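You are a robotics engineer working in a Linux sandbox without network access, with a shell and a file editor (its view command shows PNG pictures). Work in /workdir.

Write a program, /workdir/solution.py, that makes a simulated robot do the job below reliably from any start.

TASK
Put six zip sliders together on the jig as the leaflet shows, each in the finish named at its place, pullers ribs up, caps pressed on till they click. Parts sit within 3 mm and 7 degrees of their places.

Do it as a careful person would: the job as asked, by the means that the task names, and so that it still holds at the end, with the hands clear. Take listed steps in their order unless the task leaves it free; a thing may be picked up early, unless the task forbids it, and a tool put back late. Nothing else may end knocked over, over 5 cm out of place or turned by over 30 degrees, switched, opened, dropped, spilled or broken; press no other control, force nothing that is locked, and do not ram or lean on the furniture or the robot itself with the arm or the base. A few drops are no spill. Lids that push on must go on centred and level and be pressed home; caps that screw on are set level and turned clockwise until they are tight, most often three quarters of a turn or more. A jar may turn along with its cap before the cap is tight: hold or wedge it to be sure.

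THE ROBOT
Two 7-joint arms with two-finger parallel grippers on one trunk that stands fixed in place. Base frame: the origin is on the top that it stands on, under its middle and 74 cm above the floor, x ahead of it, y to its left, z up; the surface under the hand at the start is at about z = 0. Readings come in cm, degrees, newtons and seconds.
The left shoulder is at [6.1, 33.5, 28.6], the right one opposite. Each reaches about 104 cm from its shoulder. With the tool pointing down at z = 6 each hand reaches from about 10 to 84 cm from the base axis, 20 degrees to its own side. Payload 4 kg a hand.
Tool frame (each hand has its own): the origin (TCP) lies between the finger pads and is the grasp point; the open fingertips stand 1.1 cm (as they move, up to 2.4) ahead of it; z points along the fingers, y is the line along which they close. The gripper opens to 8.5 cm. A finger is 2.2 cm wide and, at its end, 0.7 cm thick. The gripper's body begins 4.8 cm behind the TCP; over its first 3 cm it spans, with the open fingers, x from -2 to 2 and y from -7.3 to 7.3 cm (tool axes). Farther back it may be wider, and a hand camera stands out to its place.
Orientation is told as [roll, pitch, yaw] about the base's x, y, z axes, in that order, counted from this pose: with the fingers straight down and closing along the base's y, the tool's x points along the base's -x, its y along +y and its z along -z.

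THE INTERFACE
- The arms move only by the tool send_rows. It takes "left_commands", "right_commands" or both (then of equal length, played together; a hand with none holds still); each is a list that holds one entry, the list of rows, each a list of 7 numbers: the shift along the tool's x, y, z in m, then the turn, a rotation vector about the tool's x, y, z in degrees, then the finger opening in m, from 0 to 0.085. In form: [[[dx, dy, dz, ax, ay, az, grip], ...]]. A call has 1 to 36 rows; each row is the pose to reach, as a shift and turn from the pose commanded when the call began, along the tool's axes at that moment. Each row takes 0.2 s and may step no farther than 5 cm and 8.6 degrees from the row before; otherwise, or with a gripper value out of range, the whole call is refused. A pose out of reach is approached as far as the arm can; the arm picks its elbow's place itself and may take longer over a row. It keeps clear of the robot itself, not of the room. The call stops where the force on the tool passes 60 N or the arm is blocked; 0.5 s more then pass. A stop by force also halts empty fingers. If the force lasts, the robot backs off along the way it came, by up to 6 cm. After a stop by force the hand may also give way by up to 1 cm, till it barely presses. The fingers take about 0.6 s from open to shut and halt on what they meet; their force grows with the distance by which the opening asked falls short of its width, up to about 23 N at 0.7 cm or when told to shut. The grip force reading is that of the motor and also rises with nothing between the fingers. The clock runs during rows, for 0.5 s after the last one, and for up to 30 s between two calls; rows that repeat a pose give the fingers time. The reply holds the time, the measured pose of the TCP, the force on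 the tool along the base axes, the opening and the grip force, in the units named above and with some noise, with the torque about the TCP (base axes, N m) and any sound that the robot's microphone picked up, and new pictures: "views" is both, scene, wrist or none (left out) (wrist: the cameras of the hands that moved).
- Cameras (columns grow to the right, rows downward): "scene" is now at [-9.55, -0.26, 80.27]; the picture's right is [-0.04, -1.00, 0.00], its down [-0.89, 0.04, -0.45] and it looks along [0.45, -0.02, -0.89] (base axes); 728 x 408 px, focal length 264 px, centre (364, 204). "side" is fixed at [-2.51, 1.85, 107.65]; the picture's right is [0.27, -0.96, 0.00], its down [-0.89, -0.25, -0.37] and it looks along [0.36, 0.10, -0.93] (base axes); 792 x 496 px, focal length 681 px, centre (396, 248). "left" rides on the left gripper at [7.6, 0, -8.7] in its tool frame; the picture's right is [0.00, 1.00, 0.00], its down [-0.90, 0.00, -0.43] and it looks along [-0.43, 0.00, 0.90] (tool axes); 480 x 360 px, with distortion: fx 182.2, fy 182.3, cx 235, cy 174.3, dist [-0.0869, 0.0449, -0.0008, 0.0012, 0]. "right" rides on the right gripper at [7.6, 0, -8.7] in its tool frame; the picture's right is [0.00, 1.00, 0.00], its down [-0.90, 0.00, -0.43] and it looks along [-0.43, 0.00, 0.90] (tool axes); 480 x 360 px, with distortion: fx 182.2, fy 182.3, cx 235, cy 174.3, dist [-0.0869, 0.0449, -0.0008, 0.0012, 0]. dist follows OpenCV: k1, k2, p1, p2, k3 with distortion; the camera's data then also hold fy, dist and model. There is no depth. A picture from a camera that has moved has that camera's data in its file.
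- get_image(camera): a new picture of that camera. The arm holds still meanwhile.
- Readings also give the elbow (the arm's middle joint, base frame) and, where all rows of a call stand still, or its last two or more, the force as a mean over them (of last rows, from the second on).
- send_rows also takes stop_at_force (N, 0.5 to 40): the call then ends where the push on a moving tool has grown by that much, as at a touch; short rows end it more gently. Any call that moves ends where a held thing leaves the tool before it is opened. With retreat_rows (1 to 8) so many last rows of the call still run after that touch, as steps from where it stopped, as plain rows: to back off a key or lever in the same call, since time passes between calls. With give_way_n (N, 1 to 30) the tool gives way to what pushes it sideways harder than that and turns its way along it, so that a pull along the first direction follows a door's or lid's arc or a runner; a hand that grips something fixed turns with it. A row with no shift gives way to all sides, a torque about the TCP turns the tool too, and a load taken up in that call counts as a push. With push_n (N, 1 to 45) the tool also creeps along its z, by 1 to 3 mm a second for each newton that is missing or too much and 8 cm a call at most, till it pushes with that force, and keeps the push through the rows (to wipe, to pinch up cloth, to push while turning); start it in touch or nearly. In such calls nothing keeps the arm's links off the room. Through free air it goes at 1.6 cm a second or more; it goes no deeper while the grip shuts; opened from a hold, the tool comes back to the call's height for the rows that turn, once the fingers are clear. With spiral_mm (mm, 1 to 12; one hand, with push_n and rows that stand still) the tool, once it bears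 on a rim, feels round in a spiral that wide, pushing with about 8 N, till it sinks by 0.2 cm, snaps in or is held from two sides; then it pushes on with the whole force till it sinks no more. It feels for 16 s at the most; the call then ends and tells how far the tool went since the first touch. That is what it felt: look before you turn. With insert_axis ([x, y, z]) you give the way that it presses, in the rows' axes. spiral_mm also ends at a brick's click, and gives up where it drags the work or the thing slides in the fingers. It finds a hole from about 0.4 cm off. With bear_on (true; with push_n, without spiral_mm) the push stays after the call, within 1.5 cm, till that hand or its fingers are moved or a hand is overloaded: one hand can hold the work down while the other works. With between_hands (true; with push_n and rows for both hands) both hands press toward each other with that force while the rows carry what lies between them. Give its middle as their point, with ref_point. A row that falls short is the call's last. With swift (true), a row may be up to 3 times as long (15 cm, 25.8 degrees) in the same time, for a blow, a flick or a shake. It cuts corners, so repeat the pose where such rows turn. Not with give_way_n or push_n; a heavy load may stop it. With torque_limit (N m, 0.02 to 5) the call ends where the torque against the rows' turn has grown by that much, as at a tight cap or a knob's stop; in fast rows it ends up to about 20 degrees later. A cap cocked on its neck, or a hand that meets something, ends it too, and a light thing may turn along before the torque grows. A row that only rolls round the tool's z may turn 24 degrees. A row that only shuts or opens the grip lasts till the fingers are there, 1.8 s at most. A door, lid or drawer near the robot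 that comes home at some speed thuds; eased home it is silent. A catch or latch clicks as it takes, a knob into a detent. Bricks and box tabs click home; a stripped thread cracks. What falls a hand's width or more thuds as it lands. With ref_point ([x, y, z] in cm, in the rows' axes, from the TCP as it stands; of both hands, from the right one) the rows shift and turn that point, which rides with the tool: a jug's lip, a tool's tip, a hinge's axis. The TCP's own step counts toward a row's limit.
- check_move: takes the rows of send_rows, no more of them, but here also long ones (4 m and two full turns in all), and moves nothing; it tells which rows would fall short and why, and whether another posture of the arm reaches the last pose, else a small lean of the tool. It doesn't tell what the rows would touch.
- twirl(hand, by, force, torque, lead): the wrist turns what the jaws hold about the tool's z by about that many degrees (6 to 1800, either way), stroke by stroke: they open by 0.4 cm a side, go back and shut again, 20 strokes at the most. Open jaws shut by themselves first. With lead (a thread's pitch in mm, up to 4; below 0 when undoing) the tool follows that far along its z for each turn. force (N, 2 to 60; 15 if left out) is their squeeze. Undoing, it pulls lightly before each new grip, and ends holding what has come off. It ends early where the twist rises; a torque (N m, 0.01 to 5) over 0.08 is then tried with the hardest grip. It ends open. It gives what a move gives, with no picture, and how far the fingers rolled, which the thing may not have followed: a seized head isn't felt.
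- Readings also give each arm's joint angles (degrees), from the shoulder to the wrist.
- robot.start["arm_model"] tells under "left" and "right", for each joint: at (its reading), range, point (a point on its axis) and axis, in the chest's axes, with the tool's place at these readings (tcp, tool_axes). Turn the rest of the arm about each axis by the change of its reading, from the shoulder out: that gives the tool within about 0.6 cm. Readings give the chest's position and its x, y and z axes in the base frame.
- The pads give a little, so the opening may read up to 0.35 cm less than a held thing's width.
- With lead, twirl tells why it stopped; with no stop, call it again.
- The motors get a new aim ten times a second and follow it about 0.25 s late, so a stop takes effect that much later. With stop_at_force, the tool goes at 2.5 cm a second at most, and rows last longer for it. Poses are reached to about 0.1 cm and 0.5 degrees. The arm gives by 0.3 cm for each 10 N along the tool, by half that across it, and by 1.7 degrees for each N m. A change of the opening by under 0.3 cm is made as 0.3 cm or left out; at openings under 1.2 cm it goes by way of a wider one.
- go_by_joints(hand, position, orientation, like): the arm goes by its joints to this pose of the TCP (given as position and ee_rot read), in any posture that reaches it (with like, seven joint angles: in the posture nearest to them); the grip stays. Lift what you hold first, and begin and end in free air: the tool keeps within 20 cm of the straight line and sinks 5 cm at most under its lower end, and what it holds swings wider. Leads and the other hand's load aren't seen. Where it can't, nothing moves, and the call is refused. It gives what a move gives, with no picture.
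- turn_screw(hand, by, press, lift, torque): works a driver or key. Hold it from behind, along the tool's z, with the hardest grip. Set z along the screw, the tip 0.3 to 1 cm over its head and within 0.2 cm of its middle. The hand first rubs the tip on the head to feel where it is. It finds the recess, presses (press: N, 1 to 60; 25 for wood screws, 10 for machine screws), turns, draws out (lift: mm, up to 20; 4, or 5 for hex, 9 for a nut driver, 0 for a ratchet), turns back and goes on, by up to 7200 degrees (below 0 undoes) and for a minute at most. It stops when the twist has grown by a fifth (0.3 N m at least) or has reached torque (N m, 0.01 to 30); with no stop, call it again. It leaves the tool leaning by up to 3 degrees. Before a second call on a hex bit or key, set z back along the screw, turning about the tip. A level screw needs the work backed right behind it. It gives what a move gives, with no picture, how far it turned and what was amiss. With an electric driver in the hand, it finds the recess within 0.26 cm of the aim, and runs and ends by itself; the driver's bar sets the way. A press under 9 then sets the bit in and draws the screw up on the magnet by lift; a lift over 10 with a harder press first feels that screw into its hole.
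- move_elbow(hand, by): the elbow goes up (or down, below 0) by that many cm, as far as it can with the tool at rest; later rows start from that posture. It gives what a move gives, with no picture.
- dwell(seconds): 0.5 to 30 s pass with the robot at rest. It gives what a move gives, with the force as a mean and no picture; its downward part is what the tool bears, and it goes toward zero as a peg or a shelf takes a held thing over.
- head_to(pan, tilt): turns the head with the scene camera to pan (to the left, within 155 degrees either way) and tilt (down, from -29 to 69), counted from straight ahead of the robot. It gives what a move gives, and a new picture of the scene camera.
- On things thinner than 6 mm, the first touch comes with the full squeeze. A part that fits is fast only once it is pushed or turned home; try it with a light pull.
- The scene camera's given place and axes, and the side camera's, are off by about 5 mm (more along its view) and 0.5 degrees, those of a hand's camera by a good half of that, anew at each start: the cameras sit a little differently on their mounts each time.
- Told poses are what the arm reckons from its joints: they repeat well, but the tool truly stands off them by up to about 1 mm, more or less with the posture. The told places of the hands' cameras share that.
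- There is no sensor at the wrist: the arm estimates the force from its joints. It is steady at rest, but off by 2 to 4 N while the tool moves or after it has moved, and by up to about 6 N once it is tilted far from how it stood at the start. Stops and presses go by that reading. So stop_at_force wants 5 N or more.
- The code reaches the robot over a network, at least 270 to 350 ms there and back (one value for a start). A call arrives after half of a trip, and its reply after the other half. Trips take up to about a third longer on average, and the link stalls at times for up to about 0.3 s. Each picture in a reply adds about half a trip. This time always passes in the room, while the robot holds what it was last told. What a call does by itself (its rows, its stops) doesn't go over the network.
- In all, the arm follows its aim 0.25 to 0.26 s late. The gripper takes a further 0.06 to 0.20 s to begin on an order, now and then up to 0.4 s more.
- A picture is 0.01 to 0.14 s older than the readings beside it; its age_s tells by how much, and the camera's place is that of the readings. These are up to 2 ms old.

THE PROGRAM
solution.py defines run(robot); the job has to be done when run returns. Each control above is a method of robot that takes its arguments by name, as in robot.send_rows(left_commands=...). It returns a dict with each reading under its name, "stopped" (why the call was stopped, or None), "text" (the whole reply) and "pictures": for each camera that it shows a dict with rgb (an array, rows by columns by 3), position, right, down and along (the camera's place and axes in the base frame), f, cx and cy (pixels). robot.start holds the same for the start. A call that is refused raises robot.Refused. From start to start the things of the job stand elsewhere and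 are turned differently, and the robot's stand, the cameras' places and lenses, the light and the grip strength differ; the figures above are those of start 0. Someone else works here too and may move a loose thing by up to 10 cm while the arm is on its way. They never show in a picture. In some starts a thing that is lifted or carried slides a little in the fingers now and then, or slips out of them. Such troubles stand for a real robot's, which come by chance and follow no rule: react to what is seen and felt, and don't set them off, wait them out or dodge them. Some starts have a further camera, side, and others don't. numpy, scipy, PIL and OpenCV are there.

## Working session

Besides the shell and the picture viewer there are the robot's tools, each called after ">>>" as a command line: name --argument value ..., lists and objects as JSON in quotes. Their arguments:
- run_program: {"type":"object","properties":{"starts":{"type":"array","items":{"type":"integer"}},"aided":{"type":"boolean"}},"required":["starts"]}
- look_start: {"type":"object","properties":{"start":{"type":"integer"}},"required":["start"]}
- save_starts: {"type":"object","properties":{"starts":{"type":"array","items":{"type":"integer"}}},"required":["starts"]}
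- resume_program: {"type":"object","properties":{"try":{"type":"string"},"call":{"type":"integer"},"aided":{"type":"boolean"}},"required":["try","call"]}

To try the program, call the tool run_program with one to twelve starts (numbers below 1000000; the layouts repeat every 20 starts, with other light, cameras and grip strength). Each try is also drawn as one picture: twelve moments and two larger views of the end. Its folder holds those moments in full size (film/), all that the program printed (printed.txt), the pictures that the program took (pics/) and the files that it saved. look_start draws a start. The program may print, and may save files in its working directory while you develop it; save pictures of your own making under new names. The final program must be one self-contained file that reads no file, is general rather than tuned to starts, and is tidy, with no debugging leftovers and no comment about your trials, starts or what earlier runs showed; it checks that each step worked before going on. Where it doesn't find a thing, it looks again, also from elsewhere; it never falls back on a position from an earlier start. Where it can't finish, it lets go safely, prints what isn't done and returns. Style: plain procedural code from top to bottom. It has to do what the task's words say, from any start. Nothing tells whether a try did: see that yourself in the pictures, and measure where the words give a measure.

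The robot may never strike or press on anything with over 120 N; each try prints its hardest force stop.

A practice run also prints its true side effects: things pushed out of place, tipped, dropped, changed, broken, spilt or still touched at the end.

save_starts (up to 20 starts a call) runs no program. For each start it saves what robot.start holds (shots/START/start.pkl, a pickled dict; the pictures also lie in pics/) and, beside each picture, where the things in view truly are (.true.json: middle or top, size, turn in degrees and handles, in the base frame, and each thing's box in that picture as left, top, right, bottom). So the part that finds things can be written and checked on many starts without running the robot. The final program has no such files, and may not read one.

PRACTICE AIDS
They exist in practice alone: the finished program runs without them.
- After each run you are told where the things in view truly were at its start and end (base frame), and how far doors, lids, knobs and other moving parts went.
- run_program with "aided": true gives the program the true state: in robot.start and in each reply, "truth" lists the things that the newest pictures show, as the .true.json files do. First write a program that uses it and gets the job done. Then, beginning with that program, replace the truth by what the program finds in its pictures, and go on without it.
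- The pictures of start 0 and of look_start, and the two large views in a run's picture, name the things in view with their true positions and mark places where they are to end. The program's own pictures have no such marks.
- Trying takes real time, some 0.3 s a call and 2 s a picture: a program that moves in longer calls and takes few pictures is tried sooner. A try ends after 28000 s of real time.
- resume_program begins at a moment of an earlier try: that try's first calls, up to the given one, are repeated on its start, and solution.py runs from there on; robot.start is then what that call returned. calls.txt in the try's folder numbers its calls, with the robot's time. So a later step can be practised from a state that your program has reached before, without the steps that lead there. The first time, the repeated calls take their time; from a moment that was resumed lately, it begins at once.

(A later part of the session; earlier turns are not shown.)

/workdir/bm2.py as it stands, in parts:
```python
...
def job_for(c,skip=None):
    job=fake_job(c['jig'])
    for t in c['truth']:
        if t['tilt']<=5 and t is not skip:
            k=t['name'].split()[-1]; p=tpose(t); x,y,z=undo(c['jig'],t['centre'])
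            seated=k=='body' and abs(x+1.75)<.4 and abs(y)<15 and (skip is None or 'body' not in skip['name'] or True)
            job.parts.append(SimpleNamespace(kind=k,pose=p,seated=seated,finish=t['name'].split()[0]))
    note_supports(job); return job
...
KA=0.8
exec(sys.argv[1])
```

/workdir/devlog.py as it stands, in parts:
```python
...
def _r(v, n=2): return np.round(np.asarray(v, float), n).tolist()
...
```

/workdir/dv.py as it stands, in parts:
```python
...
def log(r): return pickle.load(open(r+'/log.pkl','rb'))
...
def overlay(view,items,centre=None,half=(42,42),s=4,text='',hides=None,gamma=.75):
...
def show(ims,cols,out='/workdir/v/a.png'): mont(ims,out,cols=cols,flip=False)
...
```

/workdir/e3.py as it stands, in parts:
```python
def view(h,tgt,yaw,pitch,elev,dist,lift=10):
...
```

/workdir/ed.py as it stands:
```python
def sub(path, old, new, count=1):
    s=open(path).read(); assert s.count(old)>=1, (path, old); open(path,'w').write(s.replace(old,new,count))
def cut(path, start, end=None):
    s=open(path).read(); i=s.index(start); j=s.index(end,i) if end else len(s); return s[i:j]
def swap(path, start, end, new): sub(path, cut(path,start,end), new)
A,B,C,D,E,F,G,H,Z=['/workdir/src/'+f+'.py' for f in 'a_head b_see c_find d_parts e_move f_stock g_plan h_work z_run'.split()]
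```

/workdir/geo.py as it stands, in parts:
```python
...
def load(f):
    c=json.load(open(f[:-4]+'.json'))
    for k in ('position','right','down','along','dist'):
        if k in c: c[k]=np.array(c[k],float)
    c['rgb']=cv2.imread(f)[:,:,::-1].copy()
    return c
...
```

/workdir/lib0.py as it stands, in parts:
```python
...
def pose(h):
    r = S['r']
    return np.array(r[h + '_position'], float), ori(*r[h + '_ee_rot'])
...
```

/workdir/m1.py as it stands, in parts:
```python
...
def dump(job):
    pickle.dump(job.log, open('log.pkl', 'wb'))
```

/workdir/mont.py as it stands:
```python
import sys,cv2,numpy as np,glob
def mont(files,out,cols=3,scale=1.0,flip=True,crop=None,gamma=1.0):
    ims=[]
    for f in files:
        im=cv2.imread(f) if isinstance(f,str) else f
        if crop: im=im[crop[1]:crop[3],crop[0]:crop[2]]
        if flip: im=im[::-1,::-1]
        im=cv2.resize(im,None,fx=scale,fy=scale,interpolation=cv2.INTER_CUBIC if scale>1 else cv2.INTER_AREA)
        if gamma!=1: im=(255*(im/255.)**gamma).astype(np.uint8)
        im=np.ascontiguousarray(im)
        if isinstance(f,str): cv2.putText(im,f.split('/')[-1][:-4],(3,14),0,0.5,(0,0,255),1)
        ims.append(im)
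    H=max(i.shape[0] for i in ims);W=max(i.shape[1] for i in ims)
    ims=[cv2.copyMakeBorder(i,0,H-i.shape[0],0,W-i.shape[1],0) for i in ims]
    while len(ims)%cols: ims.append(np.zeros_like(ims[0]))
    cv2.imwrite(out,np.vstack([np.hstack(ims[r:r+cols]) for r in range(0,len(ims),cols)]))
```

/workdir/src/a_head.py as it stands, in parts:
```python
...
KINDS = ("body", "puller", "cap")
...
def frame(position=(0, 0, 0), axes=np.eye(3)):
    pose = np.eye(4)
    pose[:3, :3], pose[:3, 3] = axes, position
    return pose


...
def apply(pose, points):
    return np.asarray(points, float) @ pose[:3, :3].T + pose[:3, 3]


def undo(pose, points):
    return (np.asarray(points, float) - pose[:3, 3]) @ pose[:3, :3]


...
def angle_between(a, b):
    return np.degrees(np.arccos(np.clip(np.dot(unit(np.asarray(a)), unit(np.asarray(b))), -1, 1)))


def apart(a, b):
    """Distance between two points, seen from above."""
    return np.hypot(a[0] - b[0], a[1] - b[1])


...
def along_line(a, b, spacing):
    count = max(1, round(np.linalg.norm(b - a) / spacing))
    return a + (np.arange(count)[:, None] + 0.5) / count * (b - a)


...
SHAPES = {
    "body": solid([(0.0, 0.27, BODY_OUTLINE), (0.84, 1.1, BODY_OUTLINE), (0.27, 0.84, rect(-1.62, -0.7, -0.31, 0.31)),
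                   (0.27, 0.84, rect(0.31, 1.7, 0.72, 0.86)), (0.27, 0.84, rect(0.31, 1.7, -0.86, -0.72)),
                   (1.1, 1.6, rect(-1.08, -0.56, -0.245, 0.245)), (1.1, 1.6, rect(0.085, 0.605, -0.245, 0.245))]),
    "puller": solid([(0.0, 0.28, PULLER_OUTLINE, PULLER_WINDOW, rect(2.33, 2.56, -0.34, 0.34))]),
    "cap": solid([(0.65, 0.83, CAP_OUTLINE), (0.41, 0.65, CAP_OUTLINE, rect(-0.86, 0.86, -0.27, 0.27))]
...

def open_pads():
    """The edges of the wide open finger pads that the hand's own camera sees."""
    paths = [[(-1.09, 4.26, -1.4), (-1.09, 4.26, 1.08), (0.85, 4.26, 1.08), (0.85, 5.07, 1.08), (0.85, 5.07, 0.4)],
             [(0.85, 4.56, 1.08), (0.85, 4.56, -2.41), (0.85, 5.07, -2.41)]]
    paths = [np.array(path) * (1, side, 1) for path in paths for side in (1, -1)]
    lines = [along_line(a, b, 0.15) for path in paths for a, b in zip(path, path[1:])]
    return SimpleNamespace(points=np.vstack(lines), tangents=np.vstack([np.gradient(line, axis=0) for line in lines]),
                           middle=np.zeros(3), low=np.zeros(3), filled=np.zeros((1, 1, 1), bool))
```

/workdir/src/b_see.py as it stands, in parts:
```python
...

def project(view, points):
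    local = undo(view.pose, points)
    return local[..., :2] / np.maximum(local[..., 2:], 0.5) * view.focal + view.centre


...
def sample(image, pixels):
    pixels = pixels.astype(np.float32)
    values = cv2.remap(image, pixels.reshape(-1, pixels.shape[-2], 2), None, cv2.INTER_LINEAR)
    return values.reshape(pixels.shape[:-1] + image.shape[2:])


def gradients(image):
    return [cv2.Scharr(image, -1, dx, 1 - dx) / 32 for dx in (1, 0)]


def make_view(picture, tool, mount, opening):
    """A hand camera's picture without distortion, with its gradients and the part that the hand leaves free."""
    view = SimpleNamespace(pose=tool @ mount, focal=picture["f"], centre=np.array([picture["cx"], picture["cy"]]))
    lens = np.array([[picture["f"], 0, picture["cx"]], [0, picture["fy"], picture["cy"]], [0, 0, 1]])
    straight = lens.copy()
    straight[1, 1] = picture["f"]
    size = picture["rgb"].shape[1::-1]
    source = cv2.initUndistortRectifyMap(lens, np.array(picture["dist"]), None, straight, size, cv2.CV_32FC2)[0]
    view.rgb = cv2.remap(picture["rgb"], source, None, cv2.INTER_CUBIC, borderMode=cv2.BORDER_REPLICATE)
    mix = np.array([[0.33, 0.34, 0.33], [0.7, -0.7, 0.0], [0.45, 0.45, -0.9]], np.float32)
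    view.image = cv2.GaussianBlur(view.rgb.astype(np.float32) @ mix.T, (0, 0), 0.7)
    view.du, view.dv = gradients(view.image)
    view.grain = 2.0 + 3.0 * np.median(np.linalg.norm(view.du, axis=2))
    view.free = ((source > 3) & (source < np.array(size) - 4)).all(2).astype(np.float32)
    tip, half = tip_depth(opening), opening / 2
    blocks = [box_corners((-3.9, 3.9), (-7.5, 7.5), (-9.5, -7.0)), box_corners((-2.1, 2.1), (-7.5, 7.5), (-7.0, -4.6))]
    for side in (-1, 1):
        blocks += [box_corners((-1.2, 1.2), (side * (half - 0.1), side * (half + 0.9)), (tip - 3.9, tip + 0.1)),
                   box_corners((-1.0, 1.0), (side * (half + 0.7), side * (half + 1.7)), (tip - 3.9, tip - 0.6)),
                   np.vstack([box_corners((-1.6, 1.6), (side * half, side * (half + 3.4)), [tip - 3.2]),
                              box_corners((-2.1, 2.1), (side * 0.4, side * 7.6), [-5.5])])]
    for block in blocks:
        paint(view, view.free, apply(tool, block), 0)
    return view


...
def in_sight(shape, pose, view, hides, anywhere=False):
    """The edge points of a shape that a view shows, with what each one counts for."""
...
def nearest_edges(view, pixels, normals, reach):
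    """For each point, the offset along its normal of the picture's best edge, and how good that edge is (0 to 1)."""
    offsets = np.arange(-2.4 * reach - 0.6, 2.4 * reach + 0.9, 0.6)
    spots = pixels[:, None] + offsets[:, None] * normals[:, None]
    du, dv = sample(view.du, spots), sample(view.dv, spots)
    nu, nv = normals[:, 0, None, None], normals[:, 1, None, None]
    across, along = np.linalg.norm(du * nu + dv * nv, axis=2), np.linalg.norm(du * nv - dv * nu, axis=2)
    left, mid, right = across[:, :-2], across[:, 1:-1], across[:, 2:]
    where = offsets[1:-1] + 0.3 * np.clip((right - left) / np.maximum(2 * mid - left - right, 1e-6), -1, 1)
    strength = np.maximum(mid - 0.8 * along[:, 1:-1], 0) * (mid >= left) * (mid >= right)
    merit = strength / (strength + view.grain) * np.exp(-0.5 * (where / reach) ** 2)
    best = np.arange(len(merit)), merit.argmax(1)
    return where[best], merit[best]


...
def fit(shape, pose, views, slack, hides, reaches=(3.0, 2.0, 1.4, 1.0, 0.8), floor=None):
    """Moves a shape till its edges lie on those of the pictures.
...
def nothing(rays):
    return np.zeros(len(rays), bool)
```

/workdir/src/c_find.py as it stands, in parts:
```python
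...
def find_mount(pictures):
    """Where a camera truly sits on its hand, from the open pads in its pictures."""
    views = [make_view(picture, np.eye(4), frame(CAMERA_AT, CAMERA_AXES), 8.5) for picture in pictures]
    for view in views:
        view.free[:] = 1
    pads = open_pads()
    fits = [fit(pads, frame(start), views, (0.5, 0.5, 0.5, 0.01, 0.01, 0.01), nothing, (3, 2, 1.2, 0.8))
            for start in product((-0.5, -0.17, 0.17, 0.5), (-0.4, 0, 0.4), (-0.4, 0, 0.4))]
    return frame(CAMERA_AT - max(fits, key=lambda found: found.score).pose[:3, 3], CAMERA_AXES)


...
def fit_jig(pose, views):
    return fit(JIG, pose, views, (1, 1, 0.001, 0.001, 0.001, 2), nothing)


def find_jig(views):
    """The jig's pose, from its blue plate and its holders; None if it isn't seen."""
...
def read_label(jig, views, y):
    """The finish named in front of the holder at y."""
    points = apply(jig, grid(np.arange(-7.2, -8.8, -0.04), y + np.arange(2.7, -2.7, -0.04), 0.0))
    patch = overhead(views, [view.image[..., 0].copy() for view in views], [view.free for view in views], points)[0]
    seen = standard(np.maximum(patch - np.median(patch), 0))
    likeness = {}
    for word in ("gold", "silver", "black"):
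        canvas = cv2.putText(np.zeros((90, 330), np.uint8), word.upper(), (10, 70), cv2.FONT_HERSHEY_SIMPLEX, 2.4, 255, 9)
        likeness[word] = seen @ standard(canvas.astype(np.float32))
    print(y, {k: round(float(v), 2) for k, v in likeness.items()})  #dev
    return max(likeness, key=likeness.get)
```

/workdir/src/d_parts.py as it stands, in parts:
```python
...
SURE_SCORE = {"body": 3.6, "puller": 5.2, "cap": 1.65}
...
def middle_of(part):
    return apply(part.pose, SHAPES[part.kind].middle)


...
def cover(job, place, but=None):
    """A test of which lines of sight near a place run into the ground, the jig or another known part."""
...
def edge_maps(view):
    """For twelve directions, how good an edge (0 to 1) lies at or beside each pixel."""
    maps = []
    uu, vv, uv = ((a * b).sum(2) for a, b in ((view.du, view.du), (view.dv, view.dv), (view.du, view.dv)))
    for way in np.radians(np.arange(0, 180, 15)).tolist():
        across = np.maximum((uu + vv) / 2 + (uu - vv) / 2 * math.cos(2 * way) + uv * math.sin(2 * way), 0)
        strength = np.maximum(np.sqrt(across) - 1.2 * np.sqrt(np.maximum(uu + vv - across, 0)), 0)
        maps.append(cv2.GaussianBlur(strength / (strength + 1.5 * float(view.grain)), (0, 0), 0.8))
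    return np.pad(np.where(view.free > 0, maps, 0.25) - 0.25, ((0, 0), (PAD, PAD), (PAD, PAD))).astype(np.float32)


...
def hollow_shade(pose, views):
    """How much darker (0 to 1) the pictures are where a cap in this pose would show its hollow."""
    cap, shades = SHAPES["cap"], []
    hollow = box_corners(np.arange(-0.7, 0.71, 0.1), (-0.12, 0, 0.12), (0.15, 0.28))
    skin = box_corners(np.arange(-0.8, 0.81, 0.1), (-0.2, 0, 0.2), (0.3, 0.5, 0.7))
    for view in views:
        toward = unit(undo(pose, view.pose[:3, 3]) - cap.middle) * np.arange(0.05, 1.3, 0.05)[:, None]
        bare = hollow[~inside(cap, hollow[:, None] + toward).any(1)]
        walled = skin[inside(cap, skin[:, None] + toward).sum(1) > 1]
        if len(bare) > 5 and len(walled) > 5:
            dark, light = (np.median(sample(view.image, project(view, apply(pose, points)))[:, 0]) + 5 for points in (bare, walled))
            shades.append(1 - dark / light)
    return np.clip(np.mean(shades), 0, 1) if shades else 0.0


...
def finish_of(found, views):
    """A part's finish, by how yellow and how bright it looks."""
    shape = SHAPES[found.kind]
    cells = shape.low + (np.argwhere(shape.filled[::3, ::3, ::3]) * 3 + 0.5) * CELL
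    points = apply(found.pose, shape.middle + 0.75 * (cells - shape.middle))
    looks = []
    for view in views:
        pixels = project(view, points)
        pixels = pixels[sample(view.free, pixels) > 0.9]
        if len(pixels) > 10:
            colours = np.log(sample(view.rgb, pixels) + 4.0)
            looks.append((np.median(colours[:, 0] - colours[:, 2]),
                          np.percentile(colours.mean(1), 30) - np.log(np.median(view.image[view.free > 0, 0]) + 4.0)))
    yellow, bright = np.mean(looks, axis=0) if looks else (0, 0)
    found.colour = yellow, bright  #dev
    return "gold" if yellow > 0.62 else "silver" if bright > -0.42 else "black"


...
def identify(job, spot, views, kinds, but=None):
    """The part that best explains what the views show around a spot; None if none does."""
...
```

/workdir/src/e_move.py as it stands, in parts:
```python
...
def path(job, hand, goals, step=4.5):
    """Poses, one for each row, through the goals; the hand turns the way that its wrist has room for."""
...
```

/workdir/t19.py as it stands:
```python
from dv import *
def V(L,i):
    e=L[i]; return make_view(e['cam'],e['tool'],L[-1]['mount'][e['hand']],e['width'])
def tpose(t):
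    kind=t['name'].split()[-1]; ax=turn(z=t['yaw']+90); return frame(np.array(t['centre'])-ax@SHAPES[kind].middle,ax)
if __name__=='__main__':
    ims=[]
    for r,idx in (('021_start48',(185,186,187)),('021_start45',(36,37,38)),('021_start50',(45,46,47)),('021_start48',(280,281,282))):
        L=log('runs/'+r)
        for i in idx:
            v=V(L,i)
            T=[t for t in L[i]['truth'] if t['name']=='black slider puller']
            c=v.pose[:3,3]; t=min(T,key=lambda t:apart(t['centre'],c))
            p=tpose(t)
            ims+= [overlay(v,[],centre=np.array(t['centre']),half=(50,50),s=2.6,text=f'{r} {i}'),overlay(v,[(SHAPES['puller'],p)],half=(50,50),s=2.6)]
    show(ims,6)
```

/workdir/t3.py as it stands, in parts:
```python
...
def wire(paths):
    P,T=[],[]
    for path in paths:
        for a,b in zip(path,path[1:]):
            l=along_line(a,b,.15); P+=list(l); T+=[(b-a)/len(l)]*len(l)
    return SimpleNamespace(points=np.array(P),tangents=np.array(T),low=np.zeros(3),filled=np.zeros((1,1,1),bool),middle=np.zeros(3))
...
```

```bash
cd /workdir && cp -r src src_v2 && python - <<'E'
from ed import *
swap(A,"def open_pads():",None,'''def wire(paths, spacing):
    """A shape that is only lines, and hides nothing."""
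    lines = [along_line(a, b, spacing) for path in map(np.array, paths) for a, b in zip(path, path[1:])]
    return SimpleNamespace(points=np.vstack(lines), tangents=np.vstack([np.gradient(line, axis=0) for line in lines]),
                           middle=np.zeros(3), low=np.zeros(3), filled=np.zeros((1, 1, 1), bool))


OPEN_PADS = wire([np.array(path) * (1, side, 1) for side in (1, -1) for path in (
    [(-1.09, 4.26, -1.4), (-1.09, 4.26, 1.08), (0.85, 4.26, 1.08), (0.85, 5.07, 1.08), (0.85, 5.07, 0.4)],
    [(0.85, 4.56, 1.08), (0.85, 4.56, -2.41), (0.85, 5.07, -2.41)])], 0.15)
LEAFLET = wire([[(23.3, -21, 5.7), (19.2, -21, -1.2), (19.2, 21, -1.2), (23.3, 21, 5.7)]], 0.4)
''')
sub(C,"    pads = open_pads()\n    fits = [fit(pads,","    fits = [fit(OPEN_PADS,")
sub(B,'''    mix = np.array([[0.33, 0.34, 0.33], [0.7, -0.7, 0.0], [0.45, 0.45, -0.9]], np.float32)
    view.image = cv2.GaussianBlur(view.rgb.astype(np.float32) @ mix.T, (0, 0), 0.7)
    view.du, view.dv = gradients(view.image)
    view.grain = 2.0 + 3.0 * np.median(np.linalg.norm(view.du, axis=2))
''','''    view.grey = cv2.GaussianBlur(view.rgb.mean(2, dtype=np.float32), (0, 0), 0.7)
    view.du, view.dv = gradients(cv2.GaussianBlur(np.log(view.rgb + np.float32(20)) @ CONTRASTS.T, (0, 0), 0.7))
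    view.grain = 1.0 + 1.8 * np.median(np.linalg.norm(view.du, axis=2))
''')
sub(B,'''def project(view''','''CONTRASTS = np.array([[40, 40, 40], [185, -185, 0], [120, 120, -240]], np.float32)


def project(view''')
sub(B,'''    du, dv = sample(view.du, spots), sample(view.dv, spots)
''','''    aside = normals[:, None, ::-1] * (2, -2)
    du, dv = (sum(sample(image, spots + k * aside) for k in (-1, 0, 1)) / 3 for image in (view.du, view.dv))
''')
sub(B,"mid - 0.8 * along","mid - 1.3 * along")
sub(C,"[view.image[..., 0].copy() for view in views]","[view.grey for view in views]")
sub(D,"np.median(sample(view.image, project(view, apply(pose, points)))[:, 0])","np.median(sample(view.grey, project(view, apply(pose, points))))")
sub(D,"view.image[view.free > 0, 0]","view.grey[view.free > 0]")
sub(D,"1.5 * float(view.grain)","2.6 * float(view.grain)")
E
cat > t22.py <<'E'
from t19 import *
for r in ['017_start44','018_start42']+['021_start%d'%s for s in (43,45,47,48,50)]:
    L=log('runs/'+r); J=L[-1]; t0=time.time()
    m={h:find_mount([e['cam'] for e in L[k:k+3]]) for h,k in (('left',0),('right',4))}
    views=[V(L,i) for i in range(8)]
    jig=find_jig(views); old=pickle.loads(J['states'][0][1])['jig']
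    f=fit_jig(jig,[v for v in views if apart(v.pose[:3,3],jig[:3,3])<32])
    print(r,[_r(m[h][:3,3]-J['mount'][h][:3,3]) for h in m],_r(jig[:3,3]-old[:3,3]),_r(f.shares),'%.1fs'%(time.time()-t0))
    t0=time.time()
    fs=[fit(LEAFLET,jig@frame((0,y,0)),views,(0.5,0.5,0.001,0.001,0.001,0.3),nothing,(3,1.5)) for y in np.arange(-12,12.1,1.0)]
    fs.sort(key=lambda f:-f.score); print('   ',[(_r(undo(jig,f.pose[:3,3])[:2],1),round(f.score,1)) for f in fs[:5]],round(fs[12].score,1),_r(fs[0].shares),'%.1fs'%(time.time()-t0))
E
python t22.py
```

```text
Traceback (most recent call last):
  File "/workdir/t22.py", line 6, in <module>
    jig=find_jig(views); old=pickle.loads(J['states'][0][1])['jig']
                                          ~^^^^^^^^^^
KeyError: 'states'
```

```bash
cd /workdir && sed -i "s/old=pickle.loads(J\['states'\]\[0\]\[1\])\['jig'\]/old=pickle.loads(J['states'][0][1])['jig'] if 'states' in J else J['jig']/" t22.py && python t22.py
```

```text
Traceback (most recent call last):
  File "/workdir/t22.py", line 8, in <module>
    print(r,[_r(m[h][:3,3]-J['mount'][h][:3,3]) for h in m],_r(jig[:3,3]-old[:3,3]),_r(f.shares),'%.1fs'%(time.time()-t0))
             ^^
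NameError: name '_r' is not defined. Did you mean: 'r'?
```

```bash
cd /workdir && echo "rr=_r" >> dv.py && sed -i "s/_r(/rr(/g" t22.py && python t22.py
```

```text
017_start44 [[0.0, 0.0, 0.01], [0.0, -0.0, 0.01]] [-0.01, -0.02, 0.0] [0.93, 0.7, 0.51, 0.81, 0.72] 5.9s
    [([0.0, -0.1], np.float64(113.9)), ([0.0, 1.0], np.float64(81.2)), ([-0.0, -1.0], np.float64(79.8)), ([0.0, 2.2], np.float64(73.2)), ([0.0, 2.9], np.float64(68.6))] 54.6 [0.8, 0.0, 0.0, 0.78, 0.79, 0.0, 0.0, 0.81] 0.4s
018_start42 [[-0.0, 0.0, 0.02], [0.0, -0.0, 0.02]] [-0.02, -0.0, 0.0] [0.83, 0.68, 0.78, 0.71] 4.2s
    [([0.1, 2.1], np.float64(94.5)), ([0.1, 2.8], np.float64(89.8)), ([0.1, 3.7], np.float64(84.3)), ([0.1, 1.2], np.float64(79.7)), ([0.0, 5.2], np.float64(68.2))] 53.2 [0.39, 0.0, 0.0, 0.75, 0.77, 0.0, 0.0, 0.8] 0.3s
021_start43 [[-0.0, 0.0, 0.02], [0.01, -0.0, 0.02]] [-0.01, 0.03, 0.0] [0.81, 0.54, 0.75, 0.67] 4.3s
    [([0.3, 2.2], np.float64(68.7)), ([0.3, 3.7], np.float64(56.2)), ([0.2, 1.8], np.float64(50.6)), ([0.3, 4.4], np.float64(43.2)), ([0.3, 5.2], np.float64(42.9))] 33.7 [0.53, 0.0, 0.0, 0.65, 0.38, 0.0, 0.0, 0.75] 0.4s
021_start45 [[-0.0, 0.0, 0.05], [-0.0, -0.0, 0.0]] [0.0, -0.01, 0.0] [0.67, 0.77, 0.62, 0.79, 0.57] 4.2s
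    [([0.5, -3.9], np.float64(72.0)), ([0.5, -4.4], np.float64(61.9)), ([0.4, -2.4], np.float64(60.7)), ([0.5, -3.2], np.float64(59.6)), ([0.4, -0.9], np.float64(51.5))] 36.9 [0.38, 0.0, 0.0, 0.68, 0.52, 0.0, 0.0, 0.77] 0.4s
021_start47 [[0.01, -0.0, 0.03], [0.0, 0.0, 0.02]] [-0.02, -0.03, -0.0] [0.73, 0.63, 0.7, 0.6] 4.4s
    [([0.3, 0.1], np.float64(69.7)), ([0.3, 1.7], np.float64(45.5)), ([0.3, -1.0], np.float64(38.6)), ([0.3, 0.6], np.float64(37.3)), ([0.3, 3.1], np.float64(32.8))] 21.5 [0.56, 0.0, 0.0, 0.62, 0.73, 0.0, 0.0, 0.55] 0.4s
021_start48 [[0.01, -0.01, 0.04], [0.0, -0.0, 0.01]] [0.02, 0.01, -0.0] [0.65, 0.35, 0.81, 0.68] 3.8s
    [([0.2, -0.6], np.float64(76.9)), ([0.2, -0.4], np.float64(72.2)), ([0.1, 1.0], np.float64(67.8)), ([0.1, 2.6], np.float64(60.7)), ([0.1, 1.4], np.float64(59.4))] 44.6 [0.42, 0.0, 0.0, 0.69, 0.73, 0.0, 0.0, 0.63] 0.3s
021_start50 [[0.0, 0.0, 0.01], [0.0, -0.0, 0.01]] [-0.03, 0.01, 0.0] [0.79, 0.74, 0.76, 0.9, 0.82, 0.75] 4.3s
    [([0.2, -7.7], np.float64(30.3)), ([-0.2, -9.8], np.float64(2.2)), ([-0.1, -5.9], np.float64(-1.9)), ([-0.2, -10.7], np.float64(-3.8)), ([0.1, -6.7], np.float64(-5.1))] -18.7 [0.0, 0.0, 0.0, 0.56, 0.39, 0.0, 0.0, 0.43] 0.3s
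```

```bash
cd /workdir && for r in 017_start44 018_start42 021_start43 021_start45 021_start47 021_start48 021_start50; do echo $r; awk '/^PLAN/{c=($6=="puller")} c&&/in hand|seat p.*puller|lost|!!/{print}' runs/$r/printed.txt | sed 's/ c[0-9]* \[[^]]*\]//' | cut -c1-118 | head -16; done 2>/dev/null | head -90; grep -h "lost\|left the tool\|no longer" runs/021_start4[37]/printed.txt runs/017_start44/printed.txt | cut -c1-170 | head -20
```

```text
017_start44
  in hand p87 [-0.01, 0.01, -0.06] [0.0, 0.6, 0.3] s6.1 [0.69] T[g [0.02, 0.01, 0.05] y0 t0]
  seat p90 puller [0.01, 0.01, -0.01] [0.3, 0.9, -0.2] s11.1 [0.67, 0.69, 0.71] T[g [-0.05, 0.05, 0.07] y0 t0]
  in hand p183 [-0.04, 0.01, -0.02] [0.0, 0.5, 0.0] s5.1 [0.58] T[b [-0.05, 0.01, 0.01] y0 t0]
  seat p186 puller [-0.02, 0.0, -0.02] [-0.2, 0.7, -0.8] s4.5 [0.43, 0.49, 0.37] T[b [0.05, 0.02, 0.08] y0 t0]
  in hand p188 [0.04, -0.0, -0.03] [-0.0, 1.9, 0.1] s5.6 [0.71] T[s [-0.02, 0.01, 0.01] y0 t0]
  seat p191 puller [0.04, 0.05, -0.07] [-0.4, 0.7, -0.3] s11.7 [0.77, 0.74, 0.63] T[s [0.01, 0.01, 0.13] y0 t0]
  in hand p196 [0.06, 0.01, -0.03] [0.0, 0.5, 0.2] s5.8 [0.62] T[b [0.07, 0.06, 0.02] y0 t1]
  seat p199 puller [0.09, 0.1, 0.06] [-2.0, 0.2, -1.9] s5.2 [0.5, 0.47, 0.44] T[b [-0.04, -0.11, 0.0] y-2 t0]
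  in hand p201 [-0.07, 0.01, -0.02] [0.0, -0.9, -0.3] s6.6 [0.76] T[s [-0.04, 0.05, 0.09] y-1 t0]
  seat p204 puller [0.01, -0.01, -0.06] [0.3, 1.0, -0.3] s11.3 [0.67, 0.73, 0.69] T[s [0.03, -0.01, 0.12] y0 t0]
  in hand p206 [0.06, -0.0, -0.04] [-0.0, 2.3, 0.1] s5.3 [0.67] T[g [0.04, -0.01, -0.01] y0 t0]
  seat p209 puller [-0.01, 0.04, -0.1] [-0.7, 1.2, -0.2] s10.7 [0.75, 0.71, 0.64] T[g [-0.06, 0.03, 0.16] y0 t0]
018_start42
  in hand p75 [0.06, 0.01, 0.0] [-0.0, -0.9, -0.1] s5.8 [0.67] T[g [-0.04, 0.0, -0.04] y0 t0]
  seat p78 puller [-0.06, 0.07, -0.04] [-0.4, 1.0, -0.6] s11.4 [0.69, 0.67, 0.71] T[g [-0.0, 0.0, 0.1] y0 t0]
  in hand p125 [0.13, 0.01, -0.0] [-0.0, 0.4, 0.0] s2.0 [0.41] T[b [-0.01, 0.0, 0.04] y0 t0]
  seat p128 puller [-0.07, 0.02, 0.02] [-1.0, 0.5, -0.0] s4.5 [0.42, 0.45, 0.37] T[b [-0.0, -0.08, 0.04] y0 t0]
  in hand p130 [-0.01, 0.01, -0.0] [-0.0, -1.0, -0.0] s5.7 [0.69] T[s [-0.05, -0.04, -0.02] y0 t0]
  seat p133 puller [0.01, 0.03, -0.04] [0.3, 0.6, 0.0] s11.4 [0.7, 0.71, 0.74] T[s [0.04, -0.08, 0.1] y0 t0]
  !! call 347 left [44.69, 6.5, 5.3] aim [44.7, 6.5, 5.3] stopped in row 4 (left hand): the held thing left the tool; 
lost black puller [44.6, 6.5, 3.1]
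  in hand p154 [0.09, 0.01, -0.0] [-0.0, -1.0, 0.0] s2.7 [0.45] T[b [0.04, 0.04, 0.01] y0 t0]
  seat p157 puller [0.02, 0.03, 0.03] [-0.7, -1.0, -0.6] s4.5 [0.42, 0.47, 0.46] T[b [-0.0, -0.0, 0.04] y0 t0]
  !! call 378 left [44.68, -14.1, 4.68] aim [44.6, -14.1, 4.7] stopped in row 2 (left hand): the held thing left the t
lost silver puller [44.6, -14.1, 2.4]
  in hand p169 [-0.05, 0.01, -0.0] [0.0, -1.1, -0.1] s6.1 [0.71] T[s [-0.1, -0.04, 0.04] y0 t0]
  seat p172 puller [0.03, 0.04, -0.0] [0.0, 0.8, -0.4] s11.7 [0.7, 0.71, 0.74] T[s [-0.02, -0.01, 0.06] y-1 t0]
  !! call 406 left [44.56, -9.05, 4.56] aim [44.5, -9.1, 4.6] stopped in row 2 (left hand): the held thing left the to
lost gold puller [44.4, -9.1, 2.2]
021_start43
  in hand p111 [-0.05, 0.0, -0.01] [0.0, -0.9, 0.0] s5.2 [0.69] T[g [0.1, -0.02, 0.02] y0 t0]
  seat p114 puller [0.07, -0.08, 0.01] [-1.5, 0.8, 0.5] s9.2 [0.6, 0.56, 0.69] T[g [0.03, 0.02, 0.05] y1 t0]
  in hand p265 [-0.08, -0.0, 0.0] [0.0, -0.8, -0.0] s2.6 [0.48] T[b [0.0, -0.03, 0.09] y0 t0]
  seat p268 puller [0.01, -0.04, -0.01] [0.0, 2.1, -0.8] s3.0 [0.36, 0.43, 0.32] T[b [0.06, 0.03, 0.07] y0 t0]
  in hand p273 [0.01, -0.0, -0.01] [-0.0, -1.3, 0.0] s5.0 [0.67] T[s [0.03, -0.03, 0.01] y1 t0]
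  seat p276 puller [0.05, 0.01, -0.01] [-0.0, 0.9, -0.3] s10.2 [0.7, 0.7, 0.69] T[s [0.07, -0.0, 0.07] y0 t0]
  in hand p278 [0.01, -0.0, -0.0] [0.0, -0.7, 0.0] s2.1 [0.41] T[b [0.17, 0.0, 0.02] y0 t0]
  seat p281 puller [0.1, -0.02, 0.01] [-0.2, 0.6, -0.0] s2.6 [0.39, 0.4, 0.35] T[b [0.01, 0.01, 0.05] y0 t0]
  in hand p283 [-0.02, 0.0, -0.0] [0.0, -0.7, 0.0] s5.1 [0.67] T[s [0.1, 0.02, 0.1] y0 t0]
  seat p286 puller [0.05, -0.05, -0.07] [0.1, 0.8, 0.1] s9.9 [0.68, 0.71, 0.67] T[s [0.07, 0.02, 0.13] y0 t0]
  in hand p288 [0.03, 0.0, -0.01] [0.0, -0.9, -0.0] s4.6 [0.65] T[g [0.1, 0.05, -0.01] y0 t1]
  seat p291 puller [0.06, -0.06, -0.01] [0.0, 0.7, -0.1] s9.6 [0.64, 0.7, 0.66] T[g [0.05, 0.06, 0.07] y0 t0]
021_start45
  in hand p132 [0.03, 0.02, -0.0] [-0.0, -1.3, 0.2] s4.2 [0.64] T[g [0.03, -0.03, -0.05] y1 t0]
  seat p135 puller [-0.1, 0.07, -0.14] [-0.8, 1.4, -0.3] s11.9 [0.71, 0.63, 0.66] T[g [0.06, 0.02, 0.2] y0 t0]
  in hand p361 [-0.2, 0.01, 0.0] [0.0, 0.3, 0.1] s2.0 [0.41] T[b [-0.06, 0.01, 0.19] y0 t0]
  !! call 712 left [28.81, 16.9, 5.79] aim [28.8, 16.9, 5.6] stopped in row 4 (left hand): the force on the tool chang
  !! call 715 left [20.18, 12.65, 9.36] aim [18.4, 11.8, 9.6] None ['left hand out of reach, approached as far as the 
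  !! call 717 left [21.83, 11.34, 9.5] aim [26.7, 7.0, 9.6] None ['left hand out of reach, approached as far as the ar
  seat p364 puller [0.11, 0.05, 0.16] [0.1, 7.4, 0.1] s2.1 [0.36, 0.39, 0.29] T[b [0.04, -0.04, 0.1] y0 t6]
  seat p364 puller [0.34, 0.08, 0.52] [0.3, -1.7, 2.1] s0.6 [0.28, 0.28, 0.3] T[b [-0.01, -0.15, -0.26] y0 t6]
lost black puller [28.9, 16.9, 3.3]
  seat p370 puller [0.46, -0.04, 0.19] [-0.5, 6.0, 0.5] s1.9 [0.34, 0.36, 0.28] T[b [-0.15, -0.03, 0.07] y0 t6]
  seat p370 puller [0.46, -0.04, 0.19] [-0.5, 6.0, 0.5] s1.9 [0.34, 0.36, 0.28] T[b [-0.15, -0.03, 0.07] y0 t6]
  seat p370 puller [0.46, -0.04, 0.19] [-0.5, 6.0, 0.5] s1.9 [0.34, 0.36, 0.28] T[b [-0.15, -0.03, 0.07] y0 t6]
  !! call 751 left [15.86, -23.1, 7.53] aim [16.1, -23.6, 7.6] None ['left hand out of reach, approached as far as the
021_start47
  in hand p96 [-0.1, 0.01, -0.0] [0.0, -0.6, 0.1] s3.7 [0.6] T[g [0.0, 0.04, 0.07] y-1 t1]
  seat p99 puller [0.15, 0.01, 0.09] [-0.9, 0.7, -0.3] s10.0 [0.72, 0.7, 0.63] T[g [-0.01, 0.1, -0.03] y0 t0]
  seat p99 puller [0.13, 0.01, 0.09] [-0.9, 0.6, 0.2] s10.0 [0.72, 0.7, 0.63] T[g [-0.01, 0.1, -0.03] y0 t0]
  in hand p104 [-0.03, 0.01, -0.01] [0.0, -1.8, 0.1] s3.6 [0.57] T[g [-0.08, 0.09, -0.05] y0 t4]
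  seat p107 puller [0.01, 0.03, 0.09] [-0.8, 0.6, 0.5] s10.2 [0.69, 0.69, 0.61] T[g [-0.09, 0.09, -0.04] y0 t0]
  in hand p161 [0.05, -0.0, -0.01] [-0.0, -2.8, 0.0] s2.0 [0.45] T[b [-0.05, 0.05, -0.14] y0 t1]
  seat p164 puller [-0.01, -0.02, 0.06] [-1.2, 0.5, -0.1] s3.6 [0.39, 0.49, 0.32] T[b [0.03, 0.09, 0.0] y0 t0]
  in hand p166 [-0.05, 0.01, -0.0] [0.0, -2.2, 0.1] s4.1 [0.62] T[s [0.02, 0.09, -0.04] y-1 t1]
  seat p169 puller [0.01, -0.06, 0.08] [-1.3, 0.5, -0.1] s10.6 [0.73, 0.72, 0.63] T[s [0.05, 0.14, -0.02] y0 t0]
  in hand p174 [-0.01, 0.01, -0.0] [0.0, -1.1, 0.1] s1.9 [0.39] T[b [-0.03, 0.01, -0.03] y0 t0]
  seat p177 puller [-0.07, 0.04, -0.04] [-0.4, 0.5, -0.3] s2.3 [0.39, 0.37, 0.32] T[b [-0.05, 0.01, 0.1] y0 t0]
  in hand p182 [0.01, -0.0, 0.0] [0.0, 2.0, 0.1] s5.9 [0.73] T[s [0.06, 0.07, -0.04] y1 t1]
  seat p185 puller [-0.1, -0.04, 0.05] [0.6, 2.1, 0.1] s9.5 [0.66, 0.71, 0.65] T[s [0.07, 0.12, 0.01] y0 t0]
  in hand p187 [-0.06, 0.0, -0.0] [0.0, -1.2, 0.0] s4.2 [0.65] T[g [0.06, 0.06, -0.02] y-1 t0]
  seat p198 puller [-0.05, 0.01, 0.07] [-0.4, 1.4, -0.1] s10.3 [0.61, 0.63, 0.65] T[g [0.02, 0.06, -0.02] y-1 t0]
021_start48
  in hand p131 [-0.03, -0.0, -0.0] [-0.0, -0.2, -0.0] s4.7 [0.68] T[g [0.01, 0.08, 0.02] y1 t0]
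  seat p134 puller [0.02, -0.06, -0.07] [-0.3, 1.7, 1.0] s8.4 [0.63, 0.57, 0.59] T[g [0.03, 0.23, 0.13] y2 t0]
  in hand p184 [-0.06, -0.01, 0.01] [-0.0, 1.6, -0.1] s1.8 [0.4] T[b [0.09, 0.08, 0.22] y-1 t1]
  seat p187 puller [0.03, -0.07, -0.17] [0.4, 2.4, 0.0] s2.3 [0.38, 0.46, 0.24] T[b [0.06, 0.09, 0.23] y0 t0]
  seat p187 puller [0.0, -0.07, -0.17] [0.5, 2.4, -0.6] s2.3 [0.38, 0.46, 0.24] T[b [0.06, 0.09, 0.23] y0 t0]
lost black puller [28.6, 6.8, 3.0]
  seat p193 puller [0.02, -0.06, -0.14] [0.7, 2.8, -0.8] s2.4 [0.4, 0.42, 0.33] T[b [0.04, 0.08, 0.2] y0 t0]
  !! call 388 right [24.45, -36.37, 8.72] aim [23.7, -37.6, 8.1] stopped in row 20 (right hand): the arm was blocked (
  in hand p271 [-0.14, 0.01, 0.0] [0.0, -0.7, 0.0] s3.1 [0.5] T[b [0.03, -0.04, 0.13] y0 t1]
  seat p274 puller [0.13, 0.01, 0.25] [-0.7, 1.9, 0.3] s4.4 [0.47, 0.45, 0.4] T[b [0.05, -0.03, 0.01] y0 t0]
  seat p274 puller [0.1, 0.04, 0.25] [-0.7, 1.9, 0.9] s4.4 [0.47, 0.45, 0.39] T[b [0.05, -0.03, 0.01] y0 t0]
  in hand p279 [0.09, 0.0, -0.0] [0.0, -0.2, -0.0] s1.7 [0.35] T[b [0.03, -0.01, 0.01] y-1 t2]
  seat p282 puller [-0.02, 0.02, 0.25] [-0.8, 2.2, 0.1] s4.6 [0.47, 0.47, 0.39] T[b [-0.04, -0.02, -0.19] y-1 t0]
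  seat p282 puller [-0.0, 0.03, 0.25] [-0.9, 2.2, 0.2] s4.6 [0.47, 0.47, 0.39] T[b [-0.04, -0.02, -0.19] y-1 t0]
  !! call 497 right [39.11, -14.66, 4.64] aim [39.0, -14.5, 4.4] stopped in row 3 (right hand): the force on the tool 
  !! call 523 left [39.46, -14.5, 4.65] aim [39.5, -14.5, 4.5] stopped in row 3 (left hand): the force on the tool cha
lost gold body [36.9, 37.9, 1.2]
lost black cap [30.9, 12.0, 4.0]
lost black cap [30.8, 11.9, 3.8]
  !! call 221 left [38.93, 21.89, 5.71] aim [32.2, 15.9, 5.7] stopped in row 10 (left hand): the held thing left the tool; the comma []
lost silver body [40.0, 20.9, 3.9]
  !! call 450 right [42.01, -7.4, 5.87] aim [42.0, -1.2, 5.8] stopped in row 19 (right hand): the held thing left the tool; the comm []
lost silver cap [42.0, -7.4, 3.6]
  !! call 467 left [25.67, -15.38, 5.78] aim [27.2, -3.8, 5.9] stopped in row 10 (left hand): the held thing left the tool; the comma []
lost silver cap [25.6, -15.4, 3.6]
  !! call 144 right [30.69, 7.59, 8.62] aim [30.7, 7.6, 8.6] stopped in row 13 (right hand): the held thing left the tool; the comm []
lost cap [[30.7, 7.6, 6.4], [37.0, -15.1, 3.9], [43.3, -37.8, 1.3]]
  !! call 159 right [30.71, 7.63, 8.55] aim [30.7, 7.6, 8.6] stopped in row 8 (right hand): the held thing left the tool; the comma []
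lost cap [[30.8, 7.6, 6.4], [37.9, -12.0, 3.9], [45.1, -31.7, 1.3]]
  !! call 221 right [40.5, 20.2, 7.89] aim [28.7, 2.1, 6.5] stopped in row 2 (right hand): the held thing left the tool; the comma []
lost body [[40.7, 18.7, 6.0]]
lost cap [[30.7, 2.0, 3.8]]
```

```bash
cd /workdir && grep -A4 "^lost" runs/021_start47/printed.txt | cut -c1-150 | head -24; cat > bm3.py <<'E'
"""full identify on all bench looks; saves the outcome"""
exec(open('bm2.py').read().replace("exec(sys.argv[1])",""))
part=int(sys.argv[1]); out=[]
def lows(f,views,job):
    r=[]
    for v in views:
        s=in_sight(SHAPES[f.kind],f.pose,v,cover(job,f.pose[:3,3]))
        if s.outline.sum()>5:
            m=nearest_edges(v,project(v,apply(f.pose,SHAPES[f.kind].points[s.seen])),s.normals,0.9)[1][s.outline]; w=s.weights[s.outline]
            o=np.argsort(m); c=np.cumsum(w[o])/w.sum(); r.append(np.average(m[o][c<=max(0.4,c[0])],weights=w[o][c<=max(0.4,c[0])]+1e-6))
    return np.mean(r) if r else 0
SURE_SCORE.update(body=2.5,puller=3,cap=1.3)
for ci,c in enumerate(C):
    if ci%2!=part: continue
    todo=[(t,np.array(t['centre'])) for t in c['truth'] if apart(t['centre'],c['c'])<3.0 and (t['tilt']>3 or (t in c['pos'] and ('cap' in t['name'] or ci%6<2)))]
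    if c['neg']: todo.append((None,c['c']))
    if not todo: continue
    views=[make_view(*p) for p in c['pics']]
    for t,spot in todo:
        job=job_for(c,t); t0=time.time()
        for kinds in ([KINDS] if t else [['cap'],['body'],['puller']]):
            f=identify(job,spot+(.3,-.3,0),views,kinds)
            x=undo(c['jig'],spot)
            out.append((ci,t,x,f and dict(kind=f.kind,finish=f.finish,score=f.score,share=np.mean(f.shares),low=lows(f,views,job),flat=f.flat,mid=middle_of(f),tilt=angle_between(f.pose[:3,2],(0,0,1)),im=overlay(views[0],[(SHAPES[f.kind],f.pose)],half=(36,36),s=2.6)),time.time()-t0))
pickle.dump(out,open('/tmp/bm3_%d.pkl'%part,'wb'))
E
(python bm3.py 0 & python bm3.py 1; wait) 2>&1 | tail -5
```

```text
lost silver body [40.0, 20.9, 3.9]
  examine p127 [39.5, 22.7] silver body [40.7, 22.34, 1.72] y159 t0 flat s9.4 tr2.6 [0.73, 0.67, 0.64] [-0.1, 0.1] T[s [-0.1, 0.06, -0.02] y159 t0]
PLAN t690 c228 2 silver body [40.7, 22.34, 1.72] y159 t0 left w1.7 o3.3 cost 8.1 lean 0 stop [27.35, -3.64, 2.74] y-0 t0
  check 0.04 [0.76]
  shut c232 [39.36, 22.91, 3.44] F [0.3, -0.7, 2.0] w 1.71 
--
lost silver cap [42.0, -7.4, 3.6]
  examine p213 [42.3, -10.9] silver cap [41.86, -11.34, 1.32] y56 t0 flat s3.3 tr2.0 [0.63, 0.56, 0.58] [-0.1, 0.5] T[s [0.04, 0.14, -0.02] y-124 t0]
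PLAN t1282 c458 2 silver cap [23.99, -27.66, 1.32] y62 t0 left w0.9 o2.5 cost 2.1 lean 0 FIT
  holder [-0.12  0.02  0.  ] [0.28 0.26 0.4 ]
  seat p216 body [-0.06, -0.14, 0.0] [-0.0, 0.0, 0.6] s4.0 [0.45, 0.5, 0.55] T[s [-0.01, 0.08, -0.0] y-1 t0]
--
lost silver cap [25.6, -15.4, 3.6]
  examine p223 [25.6, -15.4] None
  seat p223 cap [0.19, -0.1, 0.58] [0.0, 0.6, -2.0] s0.0 [0.34, 0.2, 0.37] 
  examine p223 [28.4, -15.4] None
  examine p223 [27.6, -13.4] None
  seat p-1 body [0.06, -0.08, -0.0] [0.0, -0.0, 0.2] s6.0 [0.56, 0.54, 0.46] 
  seat p-1 body [-0.27, -0.13, -0.0] [-0.0, -0.0, -1.9] s5.7 [0.79, 0.55, 0.72] 
  seat p-1 body [-0.2, -0.01, -0.0] [-0.0, -0.0, -0.9] s4.1 [0.72, 0.51, 0.47] 
  seat p-1 body [-0.0, -0.18, -0.0] [-0.0, -0.0, -4.0] s3.7 [0.7, 0.52, 0.74] 
  seat p-1 body [0.01, -0.01, -0.0] [0.0, -0.0, 1.4] s4.0 [0.47, 0.3, 0.52] 
```

```bash
cd /workdir && cat > bm4.py <<'E'
from dv import *
O=pickle.load(open('/tmp/bm3_0.pkl','rb'))+pickle.load(open('/tmp/bm3_1.pkl','rb'))
print(len(O),'mean time',np.mean([o[4] for o in O]))
ims=[]
def lab(o,f): 
    im=f['im']; 
    for k,t in enumerate(['%d %s %s t%d'%(o[0],f['finish'][0],f['kind'],f['tilt']),'s%.1f %.2f l%.2f'%(f['score'],f['share'],f['low'])]): cv2.putText(im,t,(2,12+13*k),0,.42,(0,0,255),1,cv2.LINE_AA)
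    return im
for kind in KINDS:
    P=[o for o in O if o[1] and kind in o[1]['name']]
    good=[o for o in P if o[3] and o[3]['kind']==kind and apart(o[3]['mid'],o[1]['centre'])<.45 and o[3]['finish'] in o[1]['name'] and abs(o[3]['tilt']-o[1]['tilt'])<12]
    a=np.array([(o[3]['score'],o[3]['share'],o[3]['low']) for o in good])
    print(kind,len(P),'good',len(good),np.percentile(a,(0,5,20,50),axis=0).T.round(2).tolist())
    for o in P:
        if not any(o is g for g in good): print('   bad',o[0],o[1]['name'],o[1]['tilt'],rr(o[2],1),o[3] and (o[3]['kind'],o[3]['finish'],round(o[3]['tilt']),rr(o[3]['mid']-o[1]['centre']),round(o[3]['score'],1)))
    N=sorted([o for o in O if not o[1] and o[3] and o[3]['kind']==kind],key=lambda o:-o[3]['score'])
    ims+=[lab(o,o[3]) for o in N[(12 if kind=='cap' else 0):][:(24 if kind=='cap' else 8)]]
    ims+=[lab(o,o[3]) for o in sorted(good,key=lambda o:o[3]['low'])[:4]]
show(ims,8)
E
python bm4.py
```

```text
433 mean time 3.465735344082874
body 46 good 46 [[3.04, 4.35, 5.63, 7.06], [0.43, 0.54, 0.58, 0.64], [0.17, 0.27, 0.32, 0.42]]
puller 36 good 26 [[3.61, 4.65, 5.49, 7.1], [0.46, 0.49, 0.51, 0.6], [0.09, 0.16, 0.27, 0.35]]
   bad 42 gold slider puller 0 [0.8, 13.9, 1.3] ('puller', 'gold', 19, [-0.27, 0.05, 0.09], np.float64(4.5))
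   bad 78 silver slider puller 0 [0.9, 2.8, 1.3] ('puller', 'silver', 0, [0.88, 0.08, -0.06], np.float64(6.2))
   bad 132 gold slider puller 0 [0.9, -13.9, 1.3] ('puller', 'gold', 23, [-0.06, -0.13, 0.18], np.float64(6.1))
   bad 1 silver slider puller 0 [0.9, 2.7, 1.3] None
   bad 7 black slider puller 0 [0.9, 8.3, 1.3] ('puller', 'black', 0, [0.87, -0.04, -0.08], np.float64(3.9))
   bad 31 black slider puller 0 [0.9, 8.3, 1.3] ('puller', 'black', 16, [-0.1, -0.02, 0.22], np.float64(2.8))
   bad 85 black slider puller 0 [0.8, 8.4, 1.3] ('puller', 'black', 14, [-0.17, 0.08, 0.12], np.float64(2.5))
   bad 97 black slider puller 0 [0.9, -2.7, 1.3] ('puller', 'black', 0, [0.73, -0.01, -0.07], np.float64(2.9))
   bad 223 gold slider puller 0 [0.6, 14.0, 1.3] ('puller', 'gold', 23, [-0.14, -0.03, 0.19], np.float64(4.0))
   bad 241 black slider puller 0 [0.6, -2.7, 1.3] ('puller', 'black', 0, [1.38, -0.08, -0.08], np.float64(2.4))
cap 51 good 43 [[0.54, 0.87, 1.71, 2.55], [0.35, 0.36, 0.44, 0.55], [0.05, 0.08, 0.13, 0.25]]
   bad 312 silver slider cap 0 [-0.5, -26.9, -0.6] ('cap', 'gold', 90, [1.05, -1.25, 0.06], np.float64(4.1))
   bad 29 black slider cap 0 [-2.0, 8.2, 1.5] ('puller', 'black', 27, [2.74, 0.25, 0.0], np.float64(3.4))
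   bad 33 silver slider cap 0 [-2.1, 2.6, 1.5] None
   bad 43 black slider cap 0 [-2.0, 13.8, 1.5] ('cap', 'gold', 90, [0.86, -1.53, -1.05], np.float64(4.3))
   bad 53 black slider cap 0 [-5.6, 0.1, 0.4] ('puller', 'silver', 24, [-2.6, 0.67, -0.33], np.float64(3.1))
   bad 131 black slider cap 9 [-1.4, 8.4, 2.0] ('cap', 'black', 36, [-0.03, 0.05, 0.14], np.float64(0.7))
   bad 145 black slider cap 10 [-2.8, 8.5, 1.6] ('puller', 'black', 36, [3.5, 0.02, 0.11], np.float64(1.6))
   bad 281 gold slider cap 0 [-2.0, 14.0, 1.5] ('puller', 'gold', 26, [1.65, -0.34, 0.02], np.float64(2.8))
```

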